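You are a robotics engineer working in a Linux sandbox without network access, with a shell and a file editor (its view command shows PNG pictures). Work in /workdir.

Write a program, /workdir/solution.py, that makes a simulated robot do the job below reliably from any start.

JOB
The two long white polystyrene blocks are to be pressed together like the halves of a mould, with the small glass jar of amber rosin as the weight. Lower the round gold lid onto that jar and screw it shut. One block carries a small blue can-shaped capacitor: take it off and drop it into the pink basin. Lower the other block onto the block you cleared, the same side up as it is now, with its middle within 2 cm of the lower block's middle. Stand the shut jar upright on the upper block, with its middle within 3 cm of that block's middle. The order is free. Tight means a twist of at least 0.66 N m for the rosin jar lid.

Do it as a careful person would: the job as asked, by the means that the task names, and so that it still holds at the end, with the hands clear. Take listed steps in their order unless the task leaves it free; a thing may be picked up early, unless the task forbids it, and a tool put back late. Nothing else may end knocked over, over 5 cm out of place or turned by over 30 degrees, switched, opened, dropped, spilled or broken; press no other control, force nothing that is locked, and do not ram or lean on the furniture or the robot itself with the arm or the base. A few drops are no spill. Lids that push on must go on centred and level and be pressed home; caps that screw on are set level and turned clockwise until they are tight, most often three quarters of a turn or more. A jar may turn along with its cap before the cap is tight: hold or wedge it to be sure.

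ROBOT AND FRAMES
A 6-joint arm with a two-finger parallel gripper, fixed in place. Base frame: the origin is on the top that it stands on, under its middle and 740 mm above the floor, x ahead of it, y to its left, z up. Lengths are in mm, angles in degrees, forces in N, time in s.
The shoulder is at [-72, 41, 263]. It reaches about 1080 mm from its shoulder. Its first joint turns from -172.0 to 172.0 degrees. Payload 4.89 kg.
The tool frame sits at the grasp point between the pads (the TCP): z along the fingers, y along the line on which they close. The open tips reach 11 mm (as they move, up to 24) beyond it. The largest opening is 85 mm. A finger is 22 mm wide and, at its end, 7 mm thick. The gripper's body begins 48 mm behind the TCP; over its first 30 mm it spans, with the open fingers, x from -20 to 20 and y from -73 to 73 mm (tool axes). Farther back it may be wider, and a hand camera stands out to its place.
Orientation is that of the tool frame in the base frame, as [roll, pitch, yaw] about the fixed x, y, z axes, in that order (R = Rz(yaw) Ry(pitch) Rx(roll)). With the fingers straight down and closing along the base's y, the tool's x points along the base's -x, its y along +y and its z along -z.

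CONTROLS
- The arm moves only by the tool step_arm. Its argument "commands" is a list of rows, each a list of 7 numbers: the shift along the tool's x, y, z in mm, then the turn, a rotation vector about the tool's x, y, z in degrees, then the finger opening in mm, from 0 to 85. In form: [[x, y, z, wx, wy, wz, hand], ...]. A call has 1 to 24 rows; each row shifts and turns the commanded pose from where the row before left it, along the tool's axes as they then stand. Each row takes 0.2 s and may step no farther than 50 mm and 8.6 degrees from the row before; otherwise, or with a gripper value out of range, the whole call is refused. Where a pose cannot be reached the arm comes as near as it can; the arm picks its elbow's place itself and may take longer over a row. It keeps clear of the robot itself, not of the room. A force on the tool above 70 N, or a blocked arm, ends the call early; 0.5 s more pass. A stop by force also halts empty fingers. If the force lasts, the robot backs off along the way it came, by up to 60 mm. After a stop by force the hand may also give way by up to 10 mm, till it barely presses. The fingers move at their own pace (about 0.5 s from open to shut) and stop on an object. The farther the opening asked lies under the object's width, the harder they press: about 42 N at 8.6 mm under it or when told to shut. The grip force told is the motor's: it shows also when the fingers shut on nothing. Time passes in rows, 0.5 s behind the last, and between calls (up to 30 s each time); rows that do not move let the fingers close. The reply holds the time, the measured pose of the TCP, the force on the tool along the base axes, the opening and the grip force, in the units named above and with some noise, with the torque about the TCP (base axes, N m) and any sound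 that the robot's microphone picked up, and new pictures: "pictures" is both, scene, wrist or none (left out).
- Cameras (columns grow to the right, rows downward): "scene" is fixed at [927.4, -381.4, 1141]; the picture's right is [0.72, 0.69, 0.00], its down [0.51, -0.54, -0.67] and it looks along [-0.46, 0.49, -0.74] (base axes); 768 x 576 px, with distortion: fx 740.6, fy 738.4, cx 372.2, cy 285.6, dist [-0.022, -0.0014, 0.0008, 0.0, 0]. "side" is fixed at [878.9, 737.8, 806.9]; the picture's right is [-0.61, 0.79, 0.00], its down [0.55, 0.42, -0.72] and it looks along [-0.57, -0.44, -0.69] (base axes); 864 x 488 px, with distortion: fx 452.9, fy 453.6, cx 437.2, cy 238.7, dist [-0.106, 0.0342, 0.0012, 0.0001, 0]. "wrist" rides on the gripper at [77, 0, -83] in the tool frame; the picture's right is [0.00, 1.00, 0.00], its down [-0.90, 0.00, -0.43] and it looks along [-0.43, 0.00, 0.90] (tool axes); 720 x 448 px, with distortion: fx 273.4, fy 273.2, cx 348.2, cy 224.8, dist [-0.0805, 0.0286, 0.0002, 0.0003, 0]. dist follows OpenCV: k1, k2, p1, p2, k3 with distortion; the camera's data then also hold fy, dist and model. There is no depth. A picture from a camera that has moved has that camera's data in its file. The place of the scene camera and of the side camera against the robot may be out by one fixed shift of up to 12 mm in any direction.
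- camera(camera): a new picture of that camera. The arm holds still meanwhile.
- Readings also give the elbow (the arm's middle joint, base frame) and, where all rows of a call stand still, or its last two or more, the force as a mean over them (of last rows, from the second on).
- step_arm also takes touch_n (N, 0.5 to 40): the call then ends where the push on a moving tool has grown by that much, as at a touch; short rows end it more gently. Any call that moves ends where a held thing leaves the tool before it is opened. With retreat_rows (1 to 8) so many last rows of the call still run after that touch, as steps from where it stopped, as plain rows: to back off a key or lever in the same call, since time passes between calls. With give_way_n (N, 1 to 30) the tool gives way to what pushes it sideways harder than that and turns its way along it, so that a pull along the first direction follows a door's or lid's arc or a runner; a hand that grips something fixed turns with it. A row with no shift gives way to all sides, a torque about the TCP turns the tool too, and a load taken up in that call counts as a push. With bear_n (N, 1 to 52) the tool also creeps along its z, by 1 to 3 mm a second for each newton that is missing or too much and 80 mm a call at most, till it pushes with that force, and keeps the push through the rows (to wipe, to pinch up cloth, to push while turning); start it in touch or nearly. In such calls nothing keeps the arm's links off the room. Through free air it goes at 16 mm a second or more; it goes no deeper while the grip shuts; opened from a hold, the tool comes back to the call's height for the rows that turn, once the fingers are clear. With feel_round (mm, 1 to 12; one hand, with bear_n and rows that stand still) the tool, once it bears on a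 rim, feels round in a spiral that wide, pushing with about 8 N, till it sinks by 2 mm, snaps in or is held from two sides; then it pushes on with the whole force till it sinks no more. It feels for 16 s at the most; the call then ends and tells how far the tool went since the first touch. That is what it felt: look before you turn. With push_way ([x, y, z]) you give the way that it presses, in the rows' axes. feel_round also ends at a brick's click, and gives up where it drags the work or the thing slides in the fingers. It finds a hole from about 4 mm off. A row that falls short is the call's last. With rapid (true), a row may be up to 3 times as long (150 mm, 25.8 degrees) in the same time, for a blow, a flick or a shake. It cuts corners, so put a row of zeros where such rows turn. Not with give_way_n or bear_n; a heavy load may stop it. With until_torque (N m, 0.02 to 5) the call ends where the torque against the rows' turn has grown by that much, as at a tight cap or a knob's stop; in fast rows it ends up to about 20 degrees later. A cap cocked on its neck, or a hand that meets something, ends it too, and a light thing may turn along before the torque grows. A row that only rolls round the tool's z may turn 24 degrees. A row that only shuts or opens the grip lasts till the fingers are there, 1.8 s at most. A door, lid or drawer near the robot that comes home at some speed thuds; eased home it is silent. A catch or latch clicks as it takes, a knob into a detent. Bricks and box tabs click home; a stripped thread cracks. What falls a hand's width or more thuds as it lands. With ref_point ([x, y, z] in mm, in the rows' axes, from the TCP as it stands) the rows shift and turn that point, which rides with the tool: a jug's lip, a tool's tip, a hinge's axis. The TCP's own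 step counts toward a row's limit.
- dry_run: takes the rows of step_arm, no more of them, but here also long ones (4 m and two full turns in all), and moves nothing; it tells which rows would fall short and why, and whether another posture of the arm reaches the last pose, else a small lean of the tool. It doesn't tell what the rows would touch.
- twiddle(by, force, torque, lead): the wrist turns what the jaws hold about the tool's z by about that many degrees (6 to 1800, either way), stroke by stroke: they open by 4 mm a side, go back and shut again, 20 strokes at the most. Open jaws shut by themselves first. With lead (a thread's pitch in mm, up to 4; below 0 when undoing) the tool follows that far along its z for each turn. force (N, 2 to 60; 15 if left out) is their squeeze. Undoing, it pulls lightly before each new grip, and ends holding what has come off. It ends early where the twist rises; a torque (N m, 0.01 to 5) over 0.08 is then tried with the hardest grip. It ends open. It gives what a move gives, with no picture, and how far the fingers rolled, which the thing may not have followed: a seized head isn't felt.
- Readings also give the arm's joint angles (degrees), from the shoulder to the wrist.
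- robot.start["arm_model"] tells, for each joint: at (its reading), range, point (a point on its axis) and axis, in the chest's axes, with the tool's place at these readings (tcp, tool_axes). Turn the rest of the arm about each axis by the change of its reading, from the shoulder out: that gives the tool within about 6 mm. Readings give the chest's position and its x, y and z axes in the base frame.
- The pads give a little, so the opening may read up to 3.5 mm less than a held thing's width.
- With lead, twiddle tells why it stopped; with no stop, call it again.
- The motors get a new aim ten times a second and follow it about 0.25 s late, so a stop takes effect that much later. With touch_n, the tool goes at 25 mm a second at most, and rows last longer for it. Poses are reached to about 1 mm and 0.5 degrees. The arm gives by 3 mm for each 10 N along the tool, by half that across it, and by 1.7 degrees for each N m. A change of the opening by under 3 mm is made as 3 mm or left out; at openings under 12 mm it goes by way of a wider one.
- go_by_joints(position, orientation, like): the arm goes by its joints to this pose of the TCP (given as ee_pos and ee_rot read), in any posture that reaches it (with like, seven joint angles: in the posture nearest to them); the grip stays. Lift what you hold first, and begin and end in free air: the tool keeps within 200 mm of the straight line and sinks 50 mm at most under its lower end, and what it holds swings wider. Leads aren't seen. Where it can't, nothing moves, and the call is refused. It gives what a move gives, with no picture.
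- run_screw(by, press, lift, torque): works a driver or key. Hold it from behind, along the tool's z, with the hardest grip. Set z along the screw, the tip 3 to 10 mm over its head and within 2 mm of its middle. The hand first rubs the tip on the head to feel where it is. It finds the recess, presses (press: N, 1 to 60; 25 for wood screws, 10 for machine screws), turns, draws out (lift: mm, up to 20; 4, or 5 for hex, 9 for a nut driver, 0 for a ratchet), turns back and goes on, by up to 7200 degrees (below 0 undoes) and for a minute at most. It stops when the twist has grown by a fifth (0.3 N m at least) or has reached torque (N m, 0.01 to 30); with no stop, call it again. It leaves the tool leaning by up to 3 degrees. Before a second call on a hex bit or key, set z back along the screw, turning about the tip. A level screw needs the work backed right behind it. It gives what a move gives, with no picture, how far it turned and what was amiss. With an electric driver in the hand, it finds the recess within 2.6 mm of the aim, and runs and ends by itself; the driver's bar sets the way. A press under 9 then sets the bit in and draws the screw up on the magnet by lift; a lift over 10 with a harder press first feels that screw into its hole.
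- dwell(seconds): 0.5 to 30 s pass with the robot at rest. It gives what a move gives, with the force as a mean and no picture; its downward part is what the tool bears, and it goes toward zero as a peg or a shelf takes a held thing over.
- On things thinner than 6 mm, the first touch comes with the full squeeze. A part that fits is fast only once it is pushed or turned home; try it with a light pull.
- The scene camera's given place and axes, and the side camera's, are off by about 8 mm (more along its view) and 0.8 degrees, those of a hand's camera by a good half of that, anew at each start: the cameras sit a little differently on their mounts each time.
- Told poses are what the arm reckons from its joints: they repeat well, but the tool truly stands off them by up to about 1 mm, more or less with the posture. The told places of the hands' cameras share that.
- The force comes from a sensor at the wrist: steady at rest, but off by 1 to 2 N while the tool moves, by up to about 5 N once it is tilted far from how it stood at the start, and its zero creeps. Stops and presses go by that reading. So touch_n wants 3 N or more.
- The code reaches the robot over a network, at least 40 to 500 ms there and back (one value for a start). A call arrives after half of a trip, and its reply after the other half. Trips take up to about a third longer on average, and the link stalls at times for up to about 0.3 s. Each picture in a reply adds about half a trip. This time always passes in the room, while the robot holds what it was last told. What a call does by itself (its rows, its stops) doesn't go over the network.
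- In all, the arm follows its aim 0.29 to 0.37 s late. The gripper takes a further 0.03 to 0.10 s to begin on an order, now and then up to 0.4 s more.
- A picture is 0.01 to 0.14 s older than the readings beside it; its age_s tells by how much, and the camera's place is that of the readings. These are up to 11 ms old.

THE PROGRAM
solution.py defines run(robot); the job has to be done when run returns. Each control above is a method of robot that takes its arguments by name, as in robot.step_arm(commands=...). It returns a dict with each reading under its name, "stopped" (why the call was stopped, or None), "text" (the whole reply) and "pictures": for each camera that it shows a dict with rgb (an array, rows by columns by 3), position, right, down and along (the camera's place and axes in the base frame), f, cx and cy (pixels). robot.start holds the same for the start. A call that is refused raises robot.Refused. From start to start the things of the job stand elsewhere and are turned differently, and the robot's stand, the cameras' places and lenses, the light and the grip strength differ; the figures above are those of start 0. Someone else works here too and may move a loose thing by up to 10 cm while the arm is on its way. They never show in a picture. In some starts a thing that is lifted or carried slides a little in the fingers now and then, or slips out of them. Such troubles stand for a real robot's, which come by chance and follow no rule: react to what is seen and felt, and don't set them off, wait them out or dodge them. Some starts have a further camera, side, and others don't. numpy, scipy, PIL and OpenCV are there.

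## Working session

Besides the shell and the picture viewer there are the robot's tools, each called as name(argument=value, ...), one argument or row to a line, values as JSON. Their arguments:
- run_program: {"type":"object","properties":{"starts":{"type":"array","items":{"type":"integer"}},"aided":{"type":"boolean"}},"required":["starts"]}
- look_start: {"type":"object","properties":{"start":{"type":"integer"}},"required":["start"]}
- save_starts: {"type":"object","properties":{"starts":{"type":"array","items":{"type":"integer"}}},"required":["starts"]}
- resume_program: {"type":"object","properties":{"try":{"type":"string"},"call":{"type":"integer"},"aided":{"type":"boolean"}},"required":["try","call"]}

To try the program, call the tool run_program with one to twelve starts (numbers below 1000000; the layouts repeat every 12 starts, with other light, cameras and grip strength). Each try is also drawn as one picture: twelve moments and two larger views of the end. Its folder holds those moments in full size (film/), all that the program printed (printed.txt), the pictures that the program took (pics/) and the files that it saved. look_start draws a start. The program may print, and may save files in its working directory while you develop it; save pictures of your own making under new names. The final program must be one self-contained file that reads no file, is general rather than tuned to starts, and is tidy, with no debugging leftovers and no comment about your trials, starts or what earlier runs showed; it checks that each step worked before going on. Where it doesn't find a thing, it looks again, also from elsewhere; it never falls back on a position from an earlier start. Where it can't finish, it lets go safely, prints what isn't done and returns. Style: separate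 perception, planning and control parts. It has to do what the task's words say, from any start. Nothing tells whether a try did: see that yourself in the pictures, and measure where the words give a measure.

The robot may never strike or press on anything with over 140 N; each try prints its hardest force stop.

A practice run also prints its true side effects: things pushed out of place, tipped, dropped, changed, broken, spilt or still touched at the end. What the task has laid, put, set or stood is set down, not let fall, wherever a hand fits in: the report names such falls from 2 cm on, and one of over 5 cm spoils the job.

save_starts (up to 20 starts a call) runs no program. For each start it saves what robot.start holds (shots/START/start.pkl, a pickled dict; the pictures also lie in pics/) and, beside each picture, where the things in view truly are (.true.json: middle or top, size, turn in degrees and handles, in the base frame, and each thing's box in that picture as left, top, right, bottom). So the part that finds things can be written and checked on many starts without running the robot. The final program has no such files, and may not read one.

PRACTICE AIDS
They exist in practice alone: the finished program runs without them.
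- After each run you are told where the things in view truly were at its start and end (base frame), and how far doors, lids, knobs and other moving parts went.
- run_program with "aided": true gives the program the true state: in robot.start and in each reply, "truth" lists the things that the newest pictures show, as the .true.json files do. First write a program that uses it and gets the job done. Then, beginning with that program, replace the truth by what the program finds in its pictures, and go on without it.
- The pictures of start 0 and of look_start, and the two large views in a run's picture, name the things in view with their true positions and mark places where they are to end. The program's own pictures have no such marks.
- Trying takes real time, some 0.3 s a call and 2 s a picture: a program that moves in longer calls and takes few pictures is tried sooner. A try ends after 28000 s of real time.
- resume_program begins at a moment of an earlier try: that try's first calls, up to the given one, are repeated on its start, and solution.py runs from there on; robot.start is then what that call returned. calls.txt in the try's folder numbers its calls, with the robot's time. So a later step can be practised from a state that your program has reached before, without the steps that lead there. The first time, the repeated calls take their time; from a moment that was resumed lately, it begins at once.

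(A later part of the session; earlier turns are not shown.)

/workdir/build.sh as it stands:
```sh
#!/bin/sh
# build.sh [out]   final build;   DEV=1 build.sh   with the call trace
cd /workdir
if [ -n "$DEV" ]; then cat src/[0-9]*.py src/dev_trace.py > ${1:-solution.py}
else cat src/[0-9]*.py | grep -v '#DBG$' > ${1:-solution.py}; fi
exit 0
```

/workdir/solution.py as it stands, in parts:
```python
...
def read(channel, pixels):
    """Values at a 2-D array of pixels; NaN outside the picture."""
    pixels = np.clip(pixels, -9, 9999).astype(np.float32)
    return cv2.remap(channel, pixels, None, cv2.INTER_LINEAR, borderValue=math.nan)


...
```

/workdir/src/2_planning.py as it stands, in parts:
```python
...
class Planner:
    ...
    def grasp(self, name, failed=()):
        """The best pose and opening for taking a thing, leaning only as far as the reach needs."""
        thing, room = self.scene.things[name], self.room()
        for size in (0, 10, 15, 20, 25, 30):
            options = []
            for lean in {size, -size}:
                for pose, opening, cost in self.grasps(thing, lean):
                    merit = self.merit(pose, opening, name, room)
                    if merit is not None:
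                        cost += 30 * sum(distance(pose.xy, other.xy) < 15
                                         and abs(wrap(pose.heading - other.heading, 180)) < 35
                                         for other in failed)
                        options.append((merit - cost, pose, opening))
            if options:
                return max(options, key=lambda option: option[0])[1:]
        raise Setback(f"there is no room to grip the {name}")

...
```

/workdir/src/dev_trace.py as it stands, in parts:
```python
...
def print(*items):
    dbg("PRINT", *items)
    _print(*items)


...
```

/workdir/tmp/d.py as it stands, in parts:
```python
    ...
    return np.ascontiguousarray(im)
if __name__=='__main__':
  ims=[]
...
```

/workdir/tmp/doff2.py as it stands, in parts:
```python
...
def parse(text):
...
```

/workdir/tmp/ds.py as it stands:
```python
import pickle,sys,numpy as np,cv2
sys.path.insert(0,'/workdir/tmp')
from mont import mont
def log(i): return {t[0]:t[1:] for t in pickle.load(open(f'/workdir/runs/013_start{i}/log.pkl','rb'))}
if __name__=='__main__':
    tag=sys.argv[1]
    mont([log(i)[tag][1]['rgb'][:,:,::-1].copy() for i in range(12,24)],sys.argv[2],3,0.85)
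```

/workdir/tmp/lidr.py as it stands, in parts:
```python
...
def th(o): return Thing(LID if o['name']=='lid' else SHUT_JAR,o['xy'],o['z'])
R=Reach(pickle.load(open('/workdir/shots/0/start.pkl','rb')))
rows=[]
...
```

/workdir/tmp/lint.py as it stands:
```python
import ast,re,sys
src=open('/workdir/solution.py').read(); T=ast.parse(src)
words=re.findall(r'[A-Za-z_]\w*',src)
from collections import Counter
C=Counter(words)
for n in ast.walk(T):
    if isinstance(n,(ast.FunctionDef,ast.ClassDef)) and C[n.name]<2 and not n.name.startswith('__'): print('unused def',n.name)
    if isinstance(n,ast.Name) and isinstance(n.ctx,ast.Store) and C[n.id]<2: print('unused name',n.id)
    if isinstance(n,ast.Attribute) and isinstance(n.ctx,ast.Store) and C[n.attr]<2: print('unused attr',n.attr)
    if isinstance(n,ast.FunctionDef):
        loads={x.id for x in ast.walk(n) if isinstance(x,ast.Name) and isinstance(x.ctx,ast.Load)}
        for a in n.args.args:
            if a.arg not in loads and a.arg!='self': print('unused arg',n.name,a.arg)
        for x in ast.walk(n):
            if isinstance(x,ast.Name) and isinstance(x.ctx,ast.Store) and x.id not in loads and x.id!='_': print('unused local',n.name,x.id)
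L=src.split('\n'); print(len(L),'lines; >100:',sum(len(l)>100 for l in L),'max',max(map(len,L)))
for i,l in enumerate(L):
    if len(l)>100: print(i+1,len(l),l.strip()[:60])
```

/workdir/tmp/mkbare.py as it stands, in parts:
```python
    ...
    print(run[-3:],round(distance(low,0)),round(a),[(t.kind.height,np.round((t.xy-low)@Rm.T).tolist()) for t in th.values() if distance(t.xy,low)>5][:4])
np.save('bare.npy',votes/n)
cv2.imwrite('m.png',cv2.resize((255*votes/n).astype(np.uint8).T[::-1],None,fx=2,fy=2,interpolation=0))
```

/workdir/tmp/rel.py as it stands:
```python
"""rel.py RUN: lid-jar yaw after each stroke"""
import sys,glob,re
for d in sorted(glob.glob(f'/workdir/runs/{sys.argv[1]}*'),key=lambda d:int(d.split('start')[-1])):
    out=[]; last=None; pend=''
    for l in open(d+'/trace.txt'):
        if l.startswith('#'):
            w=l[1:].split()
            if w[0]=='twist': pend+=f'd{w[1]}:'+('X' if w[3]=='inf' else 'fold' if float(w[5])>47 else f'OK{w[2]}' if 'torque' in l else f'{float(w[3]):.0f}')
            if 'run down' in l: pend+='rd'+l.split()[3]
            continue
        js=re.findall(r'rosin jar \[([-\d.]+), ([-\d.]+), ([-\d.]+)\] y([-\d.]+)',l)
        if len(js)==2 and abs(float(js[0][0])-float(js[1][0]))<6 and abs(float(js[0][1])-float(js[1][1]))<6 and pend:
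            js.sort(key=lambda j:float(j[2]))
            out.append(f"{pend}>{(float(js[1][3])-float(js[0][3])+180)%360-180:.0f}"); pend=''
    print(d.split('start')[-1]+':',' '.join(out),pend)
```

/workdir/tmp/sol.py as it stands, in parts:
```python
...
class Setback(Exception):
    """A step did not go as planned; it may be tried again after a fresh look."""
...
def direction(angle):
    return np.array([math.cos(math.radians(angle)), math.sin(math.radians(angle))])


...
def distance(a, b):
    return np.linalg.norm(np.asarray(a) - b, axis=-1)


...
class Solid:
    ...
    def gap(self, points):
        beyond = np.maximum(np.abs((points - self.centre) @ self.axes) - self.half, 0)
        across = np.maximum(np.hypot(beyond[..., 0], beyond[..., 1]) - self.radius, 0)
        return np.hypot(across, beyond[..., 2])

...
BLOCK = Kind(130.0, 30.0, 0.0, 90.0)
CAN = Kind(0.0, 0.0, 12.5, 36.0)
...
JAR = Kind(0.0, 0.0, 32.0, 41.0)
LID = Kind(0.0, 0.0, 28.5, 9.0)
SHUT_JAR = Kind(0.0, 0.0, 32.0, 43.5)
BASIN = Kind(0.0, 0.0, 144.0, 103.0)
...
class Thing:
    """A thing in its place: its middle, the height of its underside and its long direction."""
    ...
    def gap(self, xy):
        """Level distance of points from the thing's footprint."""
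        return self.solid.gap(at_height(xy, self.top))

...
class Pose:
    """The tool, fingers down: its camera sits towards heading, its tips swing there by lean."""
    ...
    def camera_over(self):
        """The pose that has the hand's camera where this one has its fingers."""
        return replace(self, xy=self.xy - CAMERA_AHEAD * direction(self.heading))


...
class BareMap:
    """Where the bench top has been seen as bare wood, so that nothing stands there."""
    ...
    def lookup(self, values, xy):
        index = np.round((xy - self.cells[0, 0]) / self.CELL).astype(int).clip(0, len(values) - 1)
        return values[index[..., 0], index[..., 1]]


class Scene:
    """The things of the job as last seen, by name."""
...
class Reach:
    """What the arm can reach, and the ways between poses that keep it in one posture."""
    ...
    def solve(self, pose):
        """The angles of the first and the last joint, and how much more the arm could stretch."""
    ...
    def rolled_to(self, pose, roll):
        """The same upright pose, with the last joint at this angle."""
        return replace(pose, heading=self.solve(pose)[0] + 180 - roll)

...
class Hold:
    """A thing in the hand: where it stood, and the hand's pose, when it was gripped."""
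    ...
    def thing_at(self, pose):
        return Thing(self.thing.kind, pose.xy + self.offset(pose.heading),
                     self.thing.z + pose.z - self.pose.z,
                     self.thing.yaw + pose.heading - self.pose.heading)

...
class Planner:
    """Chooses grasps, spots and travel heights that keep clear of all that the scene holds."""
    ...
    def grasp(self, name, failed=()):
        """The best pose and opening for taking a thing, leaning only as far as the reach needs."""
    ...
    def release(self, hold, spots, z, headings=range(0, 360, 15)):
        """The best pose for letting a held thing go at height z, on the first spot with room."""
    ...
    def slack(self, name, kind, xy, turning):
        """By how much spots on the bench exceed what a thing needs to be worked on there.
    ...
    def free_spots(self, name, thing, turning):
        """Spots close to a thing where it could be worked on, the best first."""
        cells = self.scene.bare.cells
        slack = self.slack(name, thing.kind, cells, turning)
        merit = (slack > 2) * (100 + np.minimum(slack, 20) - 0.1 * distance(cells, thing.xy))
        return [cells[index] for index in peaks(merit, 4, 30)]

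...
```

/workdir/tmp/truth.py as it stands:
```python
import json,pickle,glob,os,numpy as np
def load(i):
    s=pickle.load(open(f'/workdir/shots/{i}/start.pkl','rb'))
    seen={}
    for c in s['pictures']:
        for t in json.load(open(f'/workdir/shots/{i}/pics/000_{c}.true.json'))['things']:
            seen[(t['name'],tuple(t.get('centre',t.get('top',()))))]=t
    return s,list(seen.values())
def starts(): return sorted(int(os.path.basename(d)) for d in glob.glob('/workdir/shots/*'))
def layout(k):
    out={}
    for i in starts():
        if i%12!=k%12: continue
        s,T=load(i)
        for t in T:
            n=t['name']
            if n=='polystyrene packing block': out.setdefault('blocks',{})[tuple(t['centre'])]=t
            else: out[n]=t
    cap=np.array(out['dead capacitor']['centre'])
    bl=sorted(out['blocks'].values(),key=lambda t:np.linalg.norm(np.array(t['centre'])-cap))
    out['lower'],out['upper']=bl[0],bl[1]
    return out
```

View /workdir/tmp/m.png

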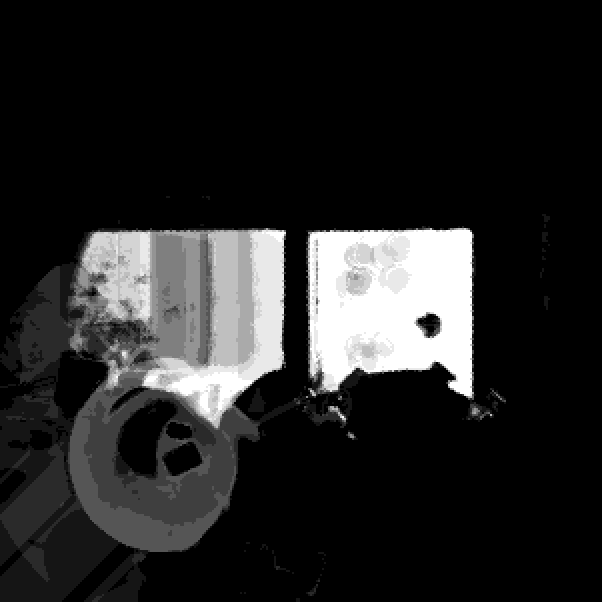

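```bash
cd /workdir/tmp; cat > stress.py <<'E'
from common import *
from multiprocessing import Pool
import collections
votes=np.load('bare.npy'); U=BareMap(np.zeros(2)); bare0=(votes>0.42)|((votes>0.1)&(U.cells[...,0]>-420)&(U.cells[...,0]<0)&(np.abs(U.cells[...,1])<140))
st=pickle.load(open('/workdir/shots/0/start.pkl','rb')); R=Reach(st)
def one(seed):
    g=np.random.default_rng(seed)
    d=g.choice([520,570,620,670,720,770]); a=g.choice([0,45,90,-45,-90]); Rm=np.array([direction(a),direction(a+90)]); low=d*direction(a)
    W=lambda x,y: low+np.array([x,y],float)@Rm
    while True:
        j=np.array([g.uniform(64,300),g.uniform(-200,110)])
        if distance(j,[250,-50])>64 and distance(W(*j),R.foot)<960: break
    ux=min(g.uniform(350,470)-d,-85)
    S=Scene(); T=S.things
    T.update(L=Thing(BLOCK,low,0,a+90),U=Thing(BLOCK,W(ux,g.uniform(-15,45)),0,a+90),jar=Thing(JAR,W(*j)),lid=Thing(LID,W(250,-50)),basin=Thing(BASIN,W(-260,-295)),can=Thing(CAN,low,90.))
    S.bare=BareMap(low); S.bare.bare=U.lookup(bare0,(S.bare.cells-low)@Rm.T)
    for n in('U','jar'): S.bare.bare&=T[n].gap(S.bare.cells)>5
    P=Planner(S,R); log=[]; stage=''
    def take(n):
        pose,o=P.grasp(n); h=Hold(n,T[n],pose,o)
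        if pose.lean: log.append(f'{n}lean{pose.lean}')
        del T[n]; return h
    def shift(n,turning):
        h=take(n); p=P.release(h,P.free_spots(n,h.thing,turning),0.0); T[n]=replace(h.thing_at(p),z=0.0); log.append(n+'shift')
        S.bare.bare|=U.lookup(bare0,(S.bare.cells-low)@Rm.T)&(h.thing.gap(S.bare.cells)<8)&(T[n].gap(S.bare.cells)>5)
    room=lambda: P.slack('jar',T['jar'].kind,T['jar'].xy,True)>-4
    try:
        stage='can'; take('can')
        stage='jarroom'
        if not room(): shift('jar',True)
        if not room(): raise Setback('still no room')
        stage='lid'
        if P.grasp('lid')[0].lean: shift('lid',False)
        h=take('lid')
        if h.pose.lean: raise Setback('lid lean')
        stage='seat'
        if not room(): raise Setback('no room')
        p=R.rolled_to(Pose(T['jar'].xy,125.,0.),-100.)
        sp=[R.solve(q)[2] for q in (p.camera_over(),replace(p,z=55.),R.rolled_to(replace(p,z=145.),-30))]
        if min(sp)<15: raise Setback(f'spare {np.round(sp)}')
        T['jar']=replace(T['jar'],kind=SHUT_JAR)
        stage='stack'; h=take('U'); p=P.release(h,[low],90.,(a+90,a+270)); T['U']=replace(h.thing_at(p),z=90.)
        stage='weigh'; h=take('jar'); p=P.release(h,[T['U'].xy],180.,(a,a+180))
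    except Setback as e:
        return seed,False,f'{stage}: {e} d{d} a{a} jar{np.round(j)} ux{ux:.0f} {log}'
    return seed,True,' '.join(log)
if __name__=='__main__':
    with Pool(os.cpu_count()) as p: res=p.map(one,range(int(sys.argv[1])))
    print(collections.Counter(r[2] for r in res if r[1]).most_common(20))
    bad=[r for r in res if not r[1]]; print(len(bad),'bad of',len(res))
    for r in bad[:30]: print(r[0],r[2])
E
nproc; time OMP_NUM_THREADS=1 python stress.py 400
```

```text
2
[('jarshift', 114), ('', 101), ('jarshift lidlean-10 lidshift', 38), ('lidlean-10 lidshift', 22), ('jarlean-10 jarshift', 15), ('jarshift lidlean-25 lidshift', 10), ('jarshift lidlean25 lidshift', 9), ('jarlean-10 jarshift lidlean-25 lidshift', 8), ('jarlean-10 jarshift lidlean-10 lidshift', 8), ('jarlean-15 jarshift lidlean-10 lidshift', 7), ('jarshift lidlean-20 lidshift', 6), ('jarlean-10 jarshift lidlean25 lidshift', 5), ('jarshift lidlean20 lidshift', 5), ('lidlean-25 lidshift', 4), ('lidlean-20 lidshift', 3), ('lidlean20 lidshift', 3), ('jarlean-10 jarshift lidlean20 lidshift', 3), ('jarlean-15 jarshift lidlean-25 lidshift', 2), ('jarlean-20 jarshift lidlean-25 lidshift', 2), ('jarlean-20 jarshift lidlean-10 lidshift', 1)]
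32 bad of 400
13 lid: there is no room to grip the lid d770 a-90 jar[+126.0 -176.0] ux-306 ['jarlean-10', 'jarshift']
26 lid: there is no room to grip the lid d770 a90 jar[+119.0 -179.0] ux-334 ['jarshift']
33 lid: there is no room to grip the lid d770 a90 jar[+124.0  -17.0] ux-377 ['jarshift']
39 lid: there is no room to grip the lid d770 a90 jar[+136.0  -20.0] ux-325 ['jarlean-10', 'jarshift']
45 lid: there is no room to grip the lid d770 a90 jar[+175.0  +51.0] ux-316 ['jarlean15', 'jarshift']
55 lid: there is no room to grip the lid d770 a-90 jar[+118.0  -47.0] ux-330 ['jarshift']
66 lid: there is no room to grip the lid d770 a-90 jar[+167.0  -57.0] ux-311 ['jarlean-15', 'jarshift']
72 lid: there is no room to grip the lid d770 a-90 jar[ +66.0 -128.0] ux-406 ['jarshift']
89 lid: there is no room to grip the lid d770 a90 jar[+69.0 -33.0] ux-312 ['jarshift']
93 lid: there is no room to grip the lid d770 a-90 jar[+167.0   +6.0] ux-413 ['jarlean-10', 'jarshift']
99 lid: there is no room to grip the lid d770 a90 jar[+122.0 -104.0] ux-373 ['jarshift']
122 lid: there is no room to grip the lid d770 a-90 jar[+105.0  -83.0] ux-395 ['jarshift']
143 lid: there is no room to grip the lid d770 a90 jar[+91.0 -61.0] ux-405 ['jarshift']
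146 lid: there is no room to grip the lid d770 a-90 jar[+153.0  -68.0] ux-379 ['jarlean10', 'jarshift']
159 lid: there is no room to grip the lid d770 a-90 jar[+132.0 +107.0] ux-374 ['jarlean-10', 'jarshift']
161 lid: there is no room to grip the lid d770 a90 jar[+126.0  -18.0] ux-399 ['jarshift']
169 lid: there is no room to grip the lid d770 a90 jar[+112.0  +43.0] ux-334 ['jarshift']
179 lid: there is no room to grip the lid d770 a-90 jar[+94.0 +28.0] ux-403 ['jarshift']
183 lid: there is no room to grip the lid d770 a-90 jar[+83.0 +39.0] ux-330 ['jarshift']
194 lid: there is no room to grip the lid d770 a-90 jar[+178.0  -56.0] ux-305 ['jarlean15', 'jarshift']
197 lid: there is no room to grip the lid d770 a-90 jar[ +69.0 -198.0] ux-405 ['jarshift']
208 lid: there is no room to grip the lid d770 a-90 jar[+99.0 -14.0] ux-311 ['jarshift']
215 lid: there is no room to grip the lid d770 a-90 jar[ +75.0 +108.0] ux-318 ['jarshift']
216 lid: there is no room to grip the lid d770 a-90 jar[+88.0 -90.0] ux-367 ['jarshift']
243 lid: there is no room to grip the lid d770 a90 jar[+141.0  -75.0] ux-329 ['jarlean-10', 'jarshift']
245 lid: there is no room to grip the lid d770 a90 jar[+175.0 -165.0] ux-406 ['jarlean-15', 'jarshift']
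252 lid: there is no room to grip the lid d770 a90 jar[+116.0 -181.0] ux-359 ['jarshift']
260 lid: there is no room to grip the lid d770 a-90 jar[+85.0 -35.0] ux-411 ['jarshift']
287 lid: there is no room to grip the lid d770 a-90 jar[+119.0   +8.0] ux-344 ['jarshift']
360 lid: there is no room to grip the lid d770 a-90 jar[+125.0  -80.0] ux-373 ['jarlean10', 'jarshift']
real	1m41.038s
user	2m55.600s
sys	0m15.313s
```

```bash
cd /workdir; sed -i 's/for size in (0, 10, 15, 20, 25, 30):/for size in (0, *range(10, 45, 5)):/' src/2_planning.py; cd tmp; sed -i 's/d=g.choice(\[520,570,620,670,720,770\])/d=g.choice(eval(os.environ.get("DS","[520,570,620,670,720,770]")))/' stress.py; DS="[770,820]" OMP_NUM_THREADS=1 python stress.py 100 | cut -c1-1200
```

```text
[('jarlean-10 jarshift lidlean25 lidshift', 7), ('jarshift lidlean25 lidshift', 5), ('jarshift lidlean-25 lidshift', 5), ('jarlean-15 jarshift lidlean-40 lidshift', 3), ('jarshift lidlean-35 lidshift', 3), ('jarlean-10 jarshift lidlean-40 lidshift', 2), ('jarlean-10 jarshift lidlean-20 lidshift', 2), ('jarshift lidlean-40 lidshift', 2), ('jarlean-15 jarshift lidlean25 lidshift', 2), ('lidlean-35 lidshift', 1), ('jarshift lidlean-20 lidshift', 1), ('jarlean-15 jarshift lidlean-35 lidshift', 1), ('jarlean-10 jarshift lidlean40 lidshift', 1), ('lidlean-20 lidshift', 1), ('jarlean10 jarshift lidlean-25 lidshift', 1), ('lidlean-25 lidshift', 1), ('jarlean-20 jarshift lidlean-40 lidshift', 1), ('jarlean-10 jarshift lidlean-35 lidshift', 1)]
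60 bad of 100
0 lid: there is no room to grip the lid d820 a-45 jar[+128.0 -187.0] ux-468 ['jarlean-10', 'jarshift']
2 lid: there is no room to grip the lid d820 a45 jar[+134.0  +52.0] ux-459 ['jarlean-10', 'jarshift']
4 jarroom: there is no room to grip the jar d820 a-90 jar[+83.0 -12.0] ux-425 []
5 lid: there is no room to grip the lid d820 a-90 jar[ +75.0 -185.0] ux-350 ['jarlean-10', 'jarshift']
7 lid: there is no room to grip the lid d820 a-45 jar[+117.0 -107.0] ux-365 ['jarlean10', 'jarshift']
8 lid: there is no room to grip the lid d820 a45 jar[+156.0  -64.0] ux-425 ['jarlean10', 'jarshift']
9 lid: there is no room to grip the lid d770 a-90 jar[+132.0  -13.0] ux-327 ['jarlean10', 'jarshift']
10 lid: there is no room to grip the lid d820 a-90 jar[+113.0  +57.0] ux-452 ['jarlean10', 'jarshift']
12 lid: there is no room to grip the lid d820 a45 jar[+106.0  -92.0] ux-442 ['jarshift']
13 lid: there is no room to grip the lid d820 a-90 jar[+65.0 +82.0] ux-352 ['jarshift']
14 lid: there is no room to grip the lid d770 a-90 jar[+149.0  +18.0] ux-317 ['jarlean-10', 'jarshift']
15 lid: there is no room to grip the lid d820 a-45 jar[+75.0 -23.0] ux-452 ['jarshift']
16 lid: there is no room to grip the lid d820 a90 jar[+69.0 +71.0] ux-368 ['jarshift']
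17 lid: there is no room to grip the lid d820 a-90 jar[+102.0  -27.0] ux-426 ['jarlean10', 'jarshift']
18 lid: there is no room to grip the lid d820 a45 jar[ +84.0 +101.0] ux-402 ['jarshift']
19 jarroom: there is no room to grip the jar d820 a90 jar[ +78.0 -104.0] ux-384 []
20 lid: there is no room to grip the lid d820 a45 jar[+173.0 -162.0] ux-407 ['jarlean-20', 'jarshift']
22 lid: there is no room to grip the lid d820 a45 jar[+111.0 -173.0] ux-392 ['jarshift']
26 lid: there is no room to grip the lid d820 a90 jar[+119.0 -179.0] ux-384 ['jarlean-15', 'jarshift']
28 lid: there is no room to grip the lid d820 a-90 jar[ +72.0 -184.0] ux-430 ['jarlean-10', 'jarshift']
31 jarroom: there is no room to grip the jar d820 a-90 jar[+80.0  +9.0] ux-413 []
33 lid: there is no room to grip the lid d820 a90 jar[+124.0  -17.0] ux-427 ['jarlean15', 'jarshift']
39 lid: there is no room to grip the lid d820 a90 jar[+136.0  -20.0] ux-375 ['jarlean20', 'jarshift']
40 lid: there is no room to grip the lid d820 a-45 jar[+78.0 +14.0] ux-359 ['jarshift']
41 lid: there is no room to grip the lid d820 a-90 jar[+78.0 +37.0] ux-451 ['jarshift']
43 lid: there is no room to grip the lid d820 a-45 jar[ +74.0 -194.0] ux-369 ['jarshift']
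45 lid: there is no room to grip the lid d820 a90 jar[ +75.0 -183.0] ux-456 ['jarlean-10', 'jarshift']
46 lid: there is no room to grip the lid d820 a-90 jar[ +82.0 -116.0] ux-395 ['jarlean10', 'jarshift']
50 lid: there is no room to grip the lid d820 a-45 jar[+127.0 +106.0] ux-422 ['jarlean-10', 'jarshift']
51 lid: there is no room to grip the lid d770 a-90 jar[+136.0 -121.0] ux-393 ['jarlean-10', 'jarshift']
```

```bash
cd /workdir; cat > tmp/lean.py <<'E'

_grasps = Planner.grasps
def _steep(self, thing, lean):
    far = thing.kind is LID and distance(thing.xy, self.reach.foot) > 940
    want = 40 if thing.xy[1] < -300 else 35
    if not far or lean == -want:
        yield from _grasps(self, thing, lean)
Planner.grasps = _steep
E
DEV=1 ./build.sh; cat tmp/lean.py >> solution.py; python -c "import solution"
```

```text
(no output)
```

run_program(
  starts=[182,187],
  aided=true,
)

```text
start 182: the program ran to its end; ended at 301 s after 165 calls; force stops 0; side effects: none; picture: runs/047_start182/film.png
truly, at the start (base frame, mm): rosin jar middle [960.0, 105.0, 21.0], turned -90.0 degrees; dead capacitor middle [770.0, 0.0, 108.0], turned 180.0 degrees; scrap basin middle [510.0, -295.0, 52.0], turned 180.0 degrees; polystyrene packing block middle [419.0, 35.0, 45.0], turned 180.0 degrees; polystyrene packing block middle [770.0, 0.0, 45.0], turned 180.0 degrees
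truly, at the end (base frame, mm): rosin jar middle [770.0, 0.0, 200.0], turned 106.0 degrees; dead capacitor middle [477.0, -285.0, 22.0], turned 119.0 degrees; scrap basin middle [510.0, -295.0, 52.0], turned 180.0 degrees; polystyrene packing block middle [770.0, -1.0, 135.0], turned 180.0 degrees; polystyrene packing block middle [770.0, 0.0, 45.0], turned 180.0 degrees; rosin jar lid middle [770.0, 0.0, 219.0], turned 83.0 degrees; memory stick middle [768.0, -165.0, 35.0], turned 180.0 degrees; usb hub middle [740.0, -165.0, 9.0], turned 180.0 degrees
truly, parts that move: enter key slides from 0 (shut) to 1 (open) mm: -0 at the start, -0 to -0 on the way, -0 at the end; up arrow key slides from 0 (shut) to 1 (open) mm: -0 at the start, -0 to -0 on the way, -0 at the end; slash key slides from 0 (shut) to 1 (open) mm: -0 at the start, -0 to -0 on the way, -0 at the end; close bracket key slides from 0 (shut) to 1 (open) mm: -0 at the start, -0 to -0 on the way, -0 at the end; lamp switch slides from 0 (shut) to 12 (open) mm: 12 at the start, 12 to 12 on the way, 12 at the end; forward arrow key slides from 0 (shut) to 1 (open) mm: -0 at the start, -0 to -0 on the way, -0 at the end; quote key slides from 0 (shut) to 1 (open) mm: -0 at the start, -0 to -0 on the way, -0 at the end; back arrow key slides from 0 (shut) to 1 (open) mm: -0 at the start, -0 to -0 on the way, -0 at the end
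shut_jar: the fingers did not get round the jar
The job is done.

start 187: the program ran to its end; ended at 319 s after 146 calls; force stops 0; side effects: none; picture: runs/047_start187/film.png
truly, at the start (base frame, mm): rosin jar middle [590.0, -715.0, 21.0], turned 136.0 degrees; dead capacitor middle [544.0, -544.0, 108.0], turned 135.0 degrees; scrap basin middle [152.0, -569.0, 52.0], turned 135.0 degrees; polystyrene packing block middle [301.0, -234.0, 45.0], turned 135.0 degrees; polystyrene packing block middle [544.0, -544.0, 45.0], turned 135.0 degrees; gooseneck lamp middle [-43.0, -650.0, 99.0], turned 135.0 degrees; black wire offcut middle [165.0, -668.0, 63.0]; lamp switch middle [-64.0, -566.0, 33.0], slid to 12.0 (shut 0.0, open 12.0); sound jack plug middle [81.0, -782.0, 40.0], turned 123.0 degrees; screen power plug middle [72.0, -774.0, 28.0], turned 123.0 degrees; keyboard receiver plug middle [91.0, -801.0, 36.0], turned 123.0 degrees; hub usb plug middle [100.0, -795.0, 28.0], turned 123.0 degrees; scrap circuit board middle [152.0, -600.0, 9.0], turned 160.0 degrees; screen power cable middle [-10.0, -806.0, 18.0]; touch screen usb plug middle [112.0, -813.0, 34.0], turned 123.0 degrees; memory module middle [-4.0, -850.0, 37.0], turned 123.0 degrees
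truly, at the end (base frame, mm): rosin jar middle [544.0, -547.0, 200.0], turned 91.0 degrees; dead capacitor middle [138.0, -538.0, 22.0], turned 17.0 degrees; scrap basin middle [152.0, -569.0, 52.0], turned 135.0 degrees; polystyrene packing block middle [544.0, -546.0, 135.0], turned 135.0 degrees; polystyrene packing block middle [545.0, -545.0, 45.0], turned 135.0 degrees; rosin jar lid middle [544.0, -547.0, 219.0], turned 33.0 degrees; memory stick middle [426.0, -660.0, 35.0], turned 135.0 degrees; usb hub middle [407.0, -640.0, 9.0], turned 135.0 degrees
truly, parts that move: lamp switch slides from 0 (shut) to 12 (open) mm: 12 at the start, 12 to 12 on the way, 12 at the end; enter key slides from 0 (shut) to 1 (open) mm: -0 at the start, -0 to -0 on the way, -0 at the end; up arrow key slides from 0 (shut) to 1 (open) mm: -0 at the start, -0 to -0 on the way, -0 at the end; slash key slides from 0 (shut) to 1 (open) mm: -0 at the start, -0 to -0 on the way, -0 at the end; close bracket key slides from 0 (shut) to 1 (open) mm: -0 at the start, -0 to -0 on the way, -0 at the end; equals key slides from 0 (shut) to 1 (open) mm: -0 at the start, -0 to -0 on the way, -0 at the end; minus key slides from 0 (shut) to 1 (open) mm: -0 at the start, -0 to -0 on the way, -0 at the end; back arrow key slides from 0 (shut) to 1 (open) mm: -0 at the start, -0 to -0 on the way, -0 at the end
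The job is done.
```

```bash
cd /workdir; python tmp/sum.py 047; for s in 182 187; do grep "shift_to_free_spot>take>grip\|shift_to_free_spot>let_go>set" runs/047_start$s/trace.txt | cut -c1-220; done; python tmp/rel.py 047; grep -n -B12 "PRINT shut_jar" runs/047_start182/trace.txt | sed -E 's/; dead capa.*//; s/cpu ?[0-9.]+ //' | cut -c1-230
```

```text
182: cal 0.87 | litter 3604.0 4124.0 | @74 Shut_jar: the fingers did not get round the jar | lid on [-0.2 -0.1 5.4] | feel:ok | lid on [ 0.9 -0.3 -0.2] | run down 85 -1.3 | tw 66/0.70 67/0.68 OK0.72 | stack 0.2 | end 1.5 180.0 1.2 | @165 The job is done.
187: cal 0.92 | litter 3684.0 4280.0 | lid on [0.2 0.4 5.7] | feel: | lid on [ 0.2 -1.6 -0.2] | run down 85 -0.9 | tw 66/0.35 OK0.72 | stack 1.2 | end 0.5 180.0 1.3 | @146 The job is done.
 73 cpu 0.0 shut_jar>make_room_for_jar>shift_to_free_spot>take>grip>set_opening>rest: t=131.8 n=3  p=[959.8, 103.8, 24.9] r=[-180.0, 10.1, -105.0] F=[-0.7, 0.1, 1.2] Tz=0.0 o=55.2/0.0 
 85 cpu 0.0 shut_jar>screw_lid_on>shift_to_free_spot>take>grip>set_opening>rest: t=151.9 n=3  p=[1021.0, -50.0, 23.4] r=[-179.8, 35.0, -134.7] F=[-1.0, -0.2, 1.2] Tz=-0.01 o=56.4/24.8 
 88 cpu 0.0 shut_jar>screw_lid_on>shift_to_free_spot>let_go>set_opening>rest: t=159.7 n=3  p=[919.8, -58.8, 23.0] r=[-179.9, 35.1, -120.2] F=[-1.9, -0.3, 0.9] Tz=-0.09 o=68.4/0.1 
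 52 cpu 0.0 shut_jar>make_room_for_jar>shift_to_free_spot>take>grip>set_opening>rest: t=108.8 n=3  p=[589.9, -716.1, 24.9] r=[179.9, 0.5, 74.7] F=[-0.2, 0.6, 2.6] Tz=0.01 o=64.0/29.8 
 56 cpu 0.0 shut_jar>make_room_for_jar>shift_to_free_spot>let_go>set_opening>rest: t=118.4 n=3  p=[632.5, -643.8, 24.9] r=[179.9, 0.5, 74.8] F=[-0.3, 0.4, 0.3] Tz=0.02 o=84.0/0.0 
 65 cpu 0.0 shut_jar>screw_lid_on>shift_to_free_spot>take>grip>set_opening>rest: t=136.2 n=3  p=[686.3, -758.3, 23.0] r=[179.9, 40.0, 149.9] F=[-2.7, 0.2, 1.6] Tz=0.07 o=56.3/30.0 
 71 cpu 0.0 shut_jar>screw_lid_on>shift_to_free_spot>let_go>set_opening>rest: t=150.6 n=3  p=[704.6, -578.7, 23.0] r=[180.0, 40.2, 45.3] F=[2.7, -1.8, -1.2] Tz=-0.23 o=68.0/0.1 
182: rd85>-5 d39.5:66>-21 d40.4:67>-22 d40.6:OK0.72>-22 
187: rd85>-41 d39.0:66>-55 d39.9:OK0.72>-58 
65- 64 clear_block>drop_into_basin>rise>move: t=115.0 n=4  p=[475.9, -283.8, 192.1] r=[179.9, -0.4, 105.8] F=[0.2, 0.5, -0.5] Tz=-0.01 o=40.8/0.2 
66- 65 clear_block>look_into_basin>examine>travel>move: t=116.5 n=3  p=[516.6, -319.8, 300.3] r=[-179.7, 0.2, 105.3] F=[-0.2, 0.6, -0.7] Tz=0.0 o=85.2/0.0 
67- 66 clear_block>look_into_basin>examine>view: wrist rosin jar [960.0, 105.0, 21.0] y-90.0 t0
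68-#   litter 3604.0 4124.0
69- 67 shut_jar>make_room_for_jar>examine>travel>move: t=121.0 n=16  p=[924.4, 98.6, 213.4] r=[180.0, 0.1, 177.5] F=[0.2, -0.4, -0.5] Tz=0.0 o=85.2/0.1 
70- 68 shut_jar>make_room_for_jar>examine>view: wrist rosin jar [960.0, 105.0, 21.0] y-90.0 t0
71- 69 shut_jar>make_room_for_jar>shift_to_free_spot>take>examine>travel>move: t=124.3 n=10  p=[959.9, 103.9, 125.0] r=[-180.0, 10.0, -104.9] F=[-0.3, 0.7, 0.4] Tz=0.02 o=85.2/0.0 
72- 70 shut_jar>make_room_for_jar>shift_to_free_spot>take>examine>view: wrist rosin jar [960.0, 105.0, 21.0] y-90.0 t0
73- 71 shut_jar>make_room_for_jar>shift_to_free_spot>take>travel>move: t=125.8 n=1  p=[960.0, 104.9, 85.7] r=[179.9, 10.1, -105.0] F=[-1.2, 0.7, -0.5] Tz=-0.01 o=85.2/0.0 
74- 72 shut_jar>make_room_for_jar>shift_to_free_spot>take>feel_down: t=130.1 n=17 {'touch_n': 4.0} p=[959.8, 103.8, 25.0] r=[-180.0, 10.1, -105.0] F=[-0.5, -0.1, 1.1] Tz=0.01 o=85.2/0.0 
75- 73 shut_jar>make_room_for_jar>shift_to_free_spot>take>grip>set_opening>rest: t=131.8 n=3  p=[959.8, 103.8, 24.9] r=[-180.0, 10.1, -105.0] F=[-0.7, 0.1, 1.2] Tz=0.0 o=55.2/0.0 
76- 74 shut_jar>make_room_for_jar>shift_to_free_spot>take>set_opening>rest: t=133.4 n=3  p=[959.8, 103.7, 24.9] r=[-180.0, 10.1, -105.0] F=[-0.3, 0.0, 1.5] Tz=0.01 o=84.5/0.1 
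77:#   PRINT shut_jar: the fingers did not get round the jar
```

```bash
cd /workdir && ./build.sh && python tmp/lint.py; grep -c -i dbg solution.py; wc -l solution.py; diff tmp/good_046.py solution.py; python -c "import ast;ast.parse(open('solution.py').read())"
```

```text
1543 lines; >100: 0 max 100
0
1542 solution.py
788c788
<         for size in (0, 10, 15, 20, 25, 30):
---
>         for size in (0, *range(10, 45, 5)):
```

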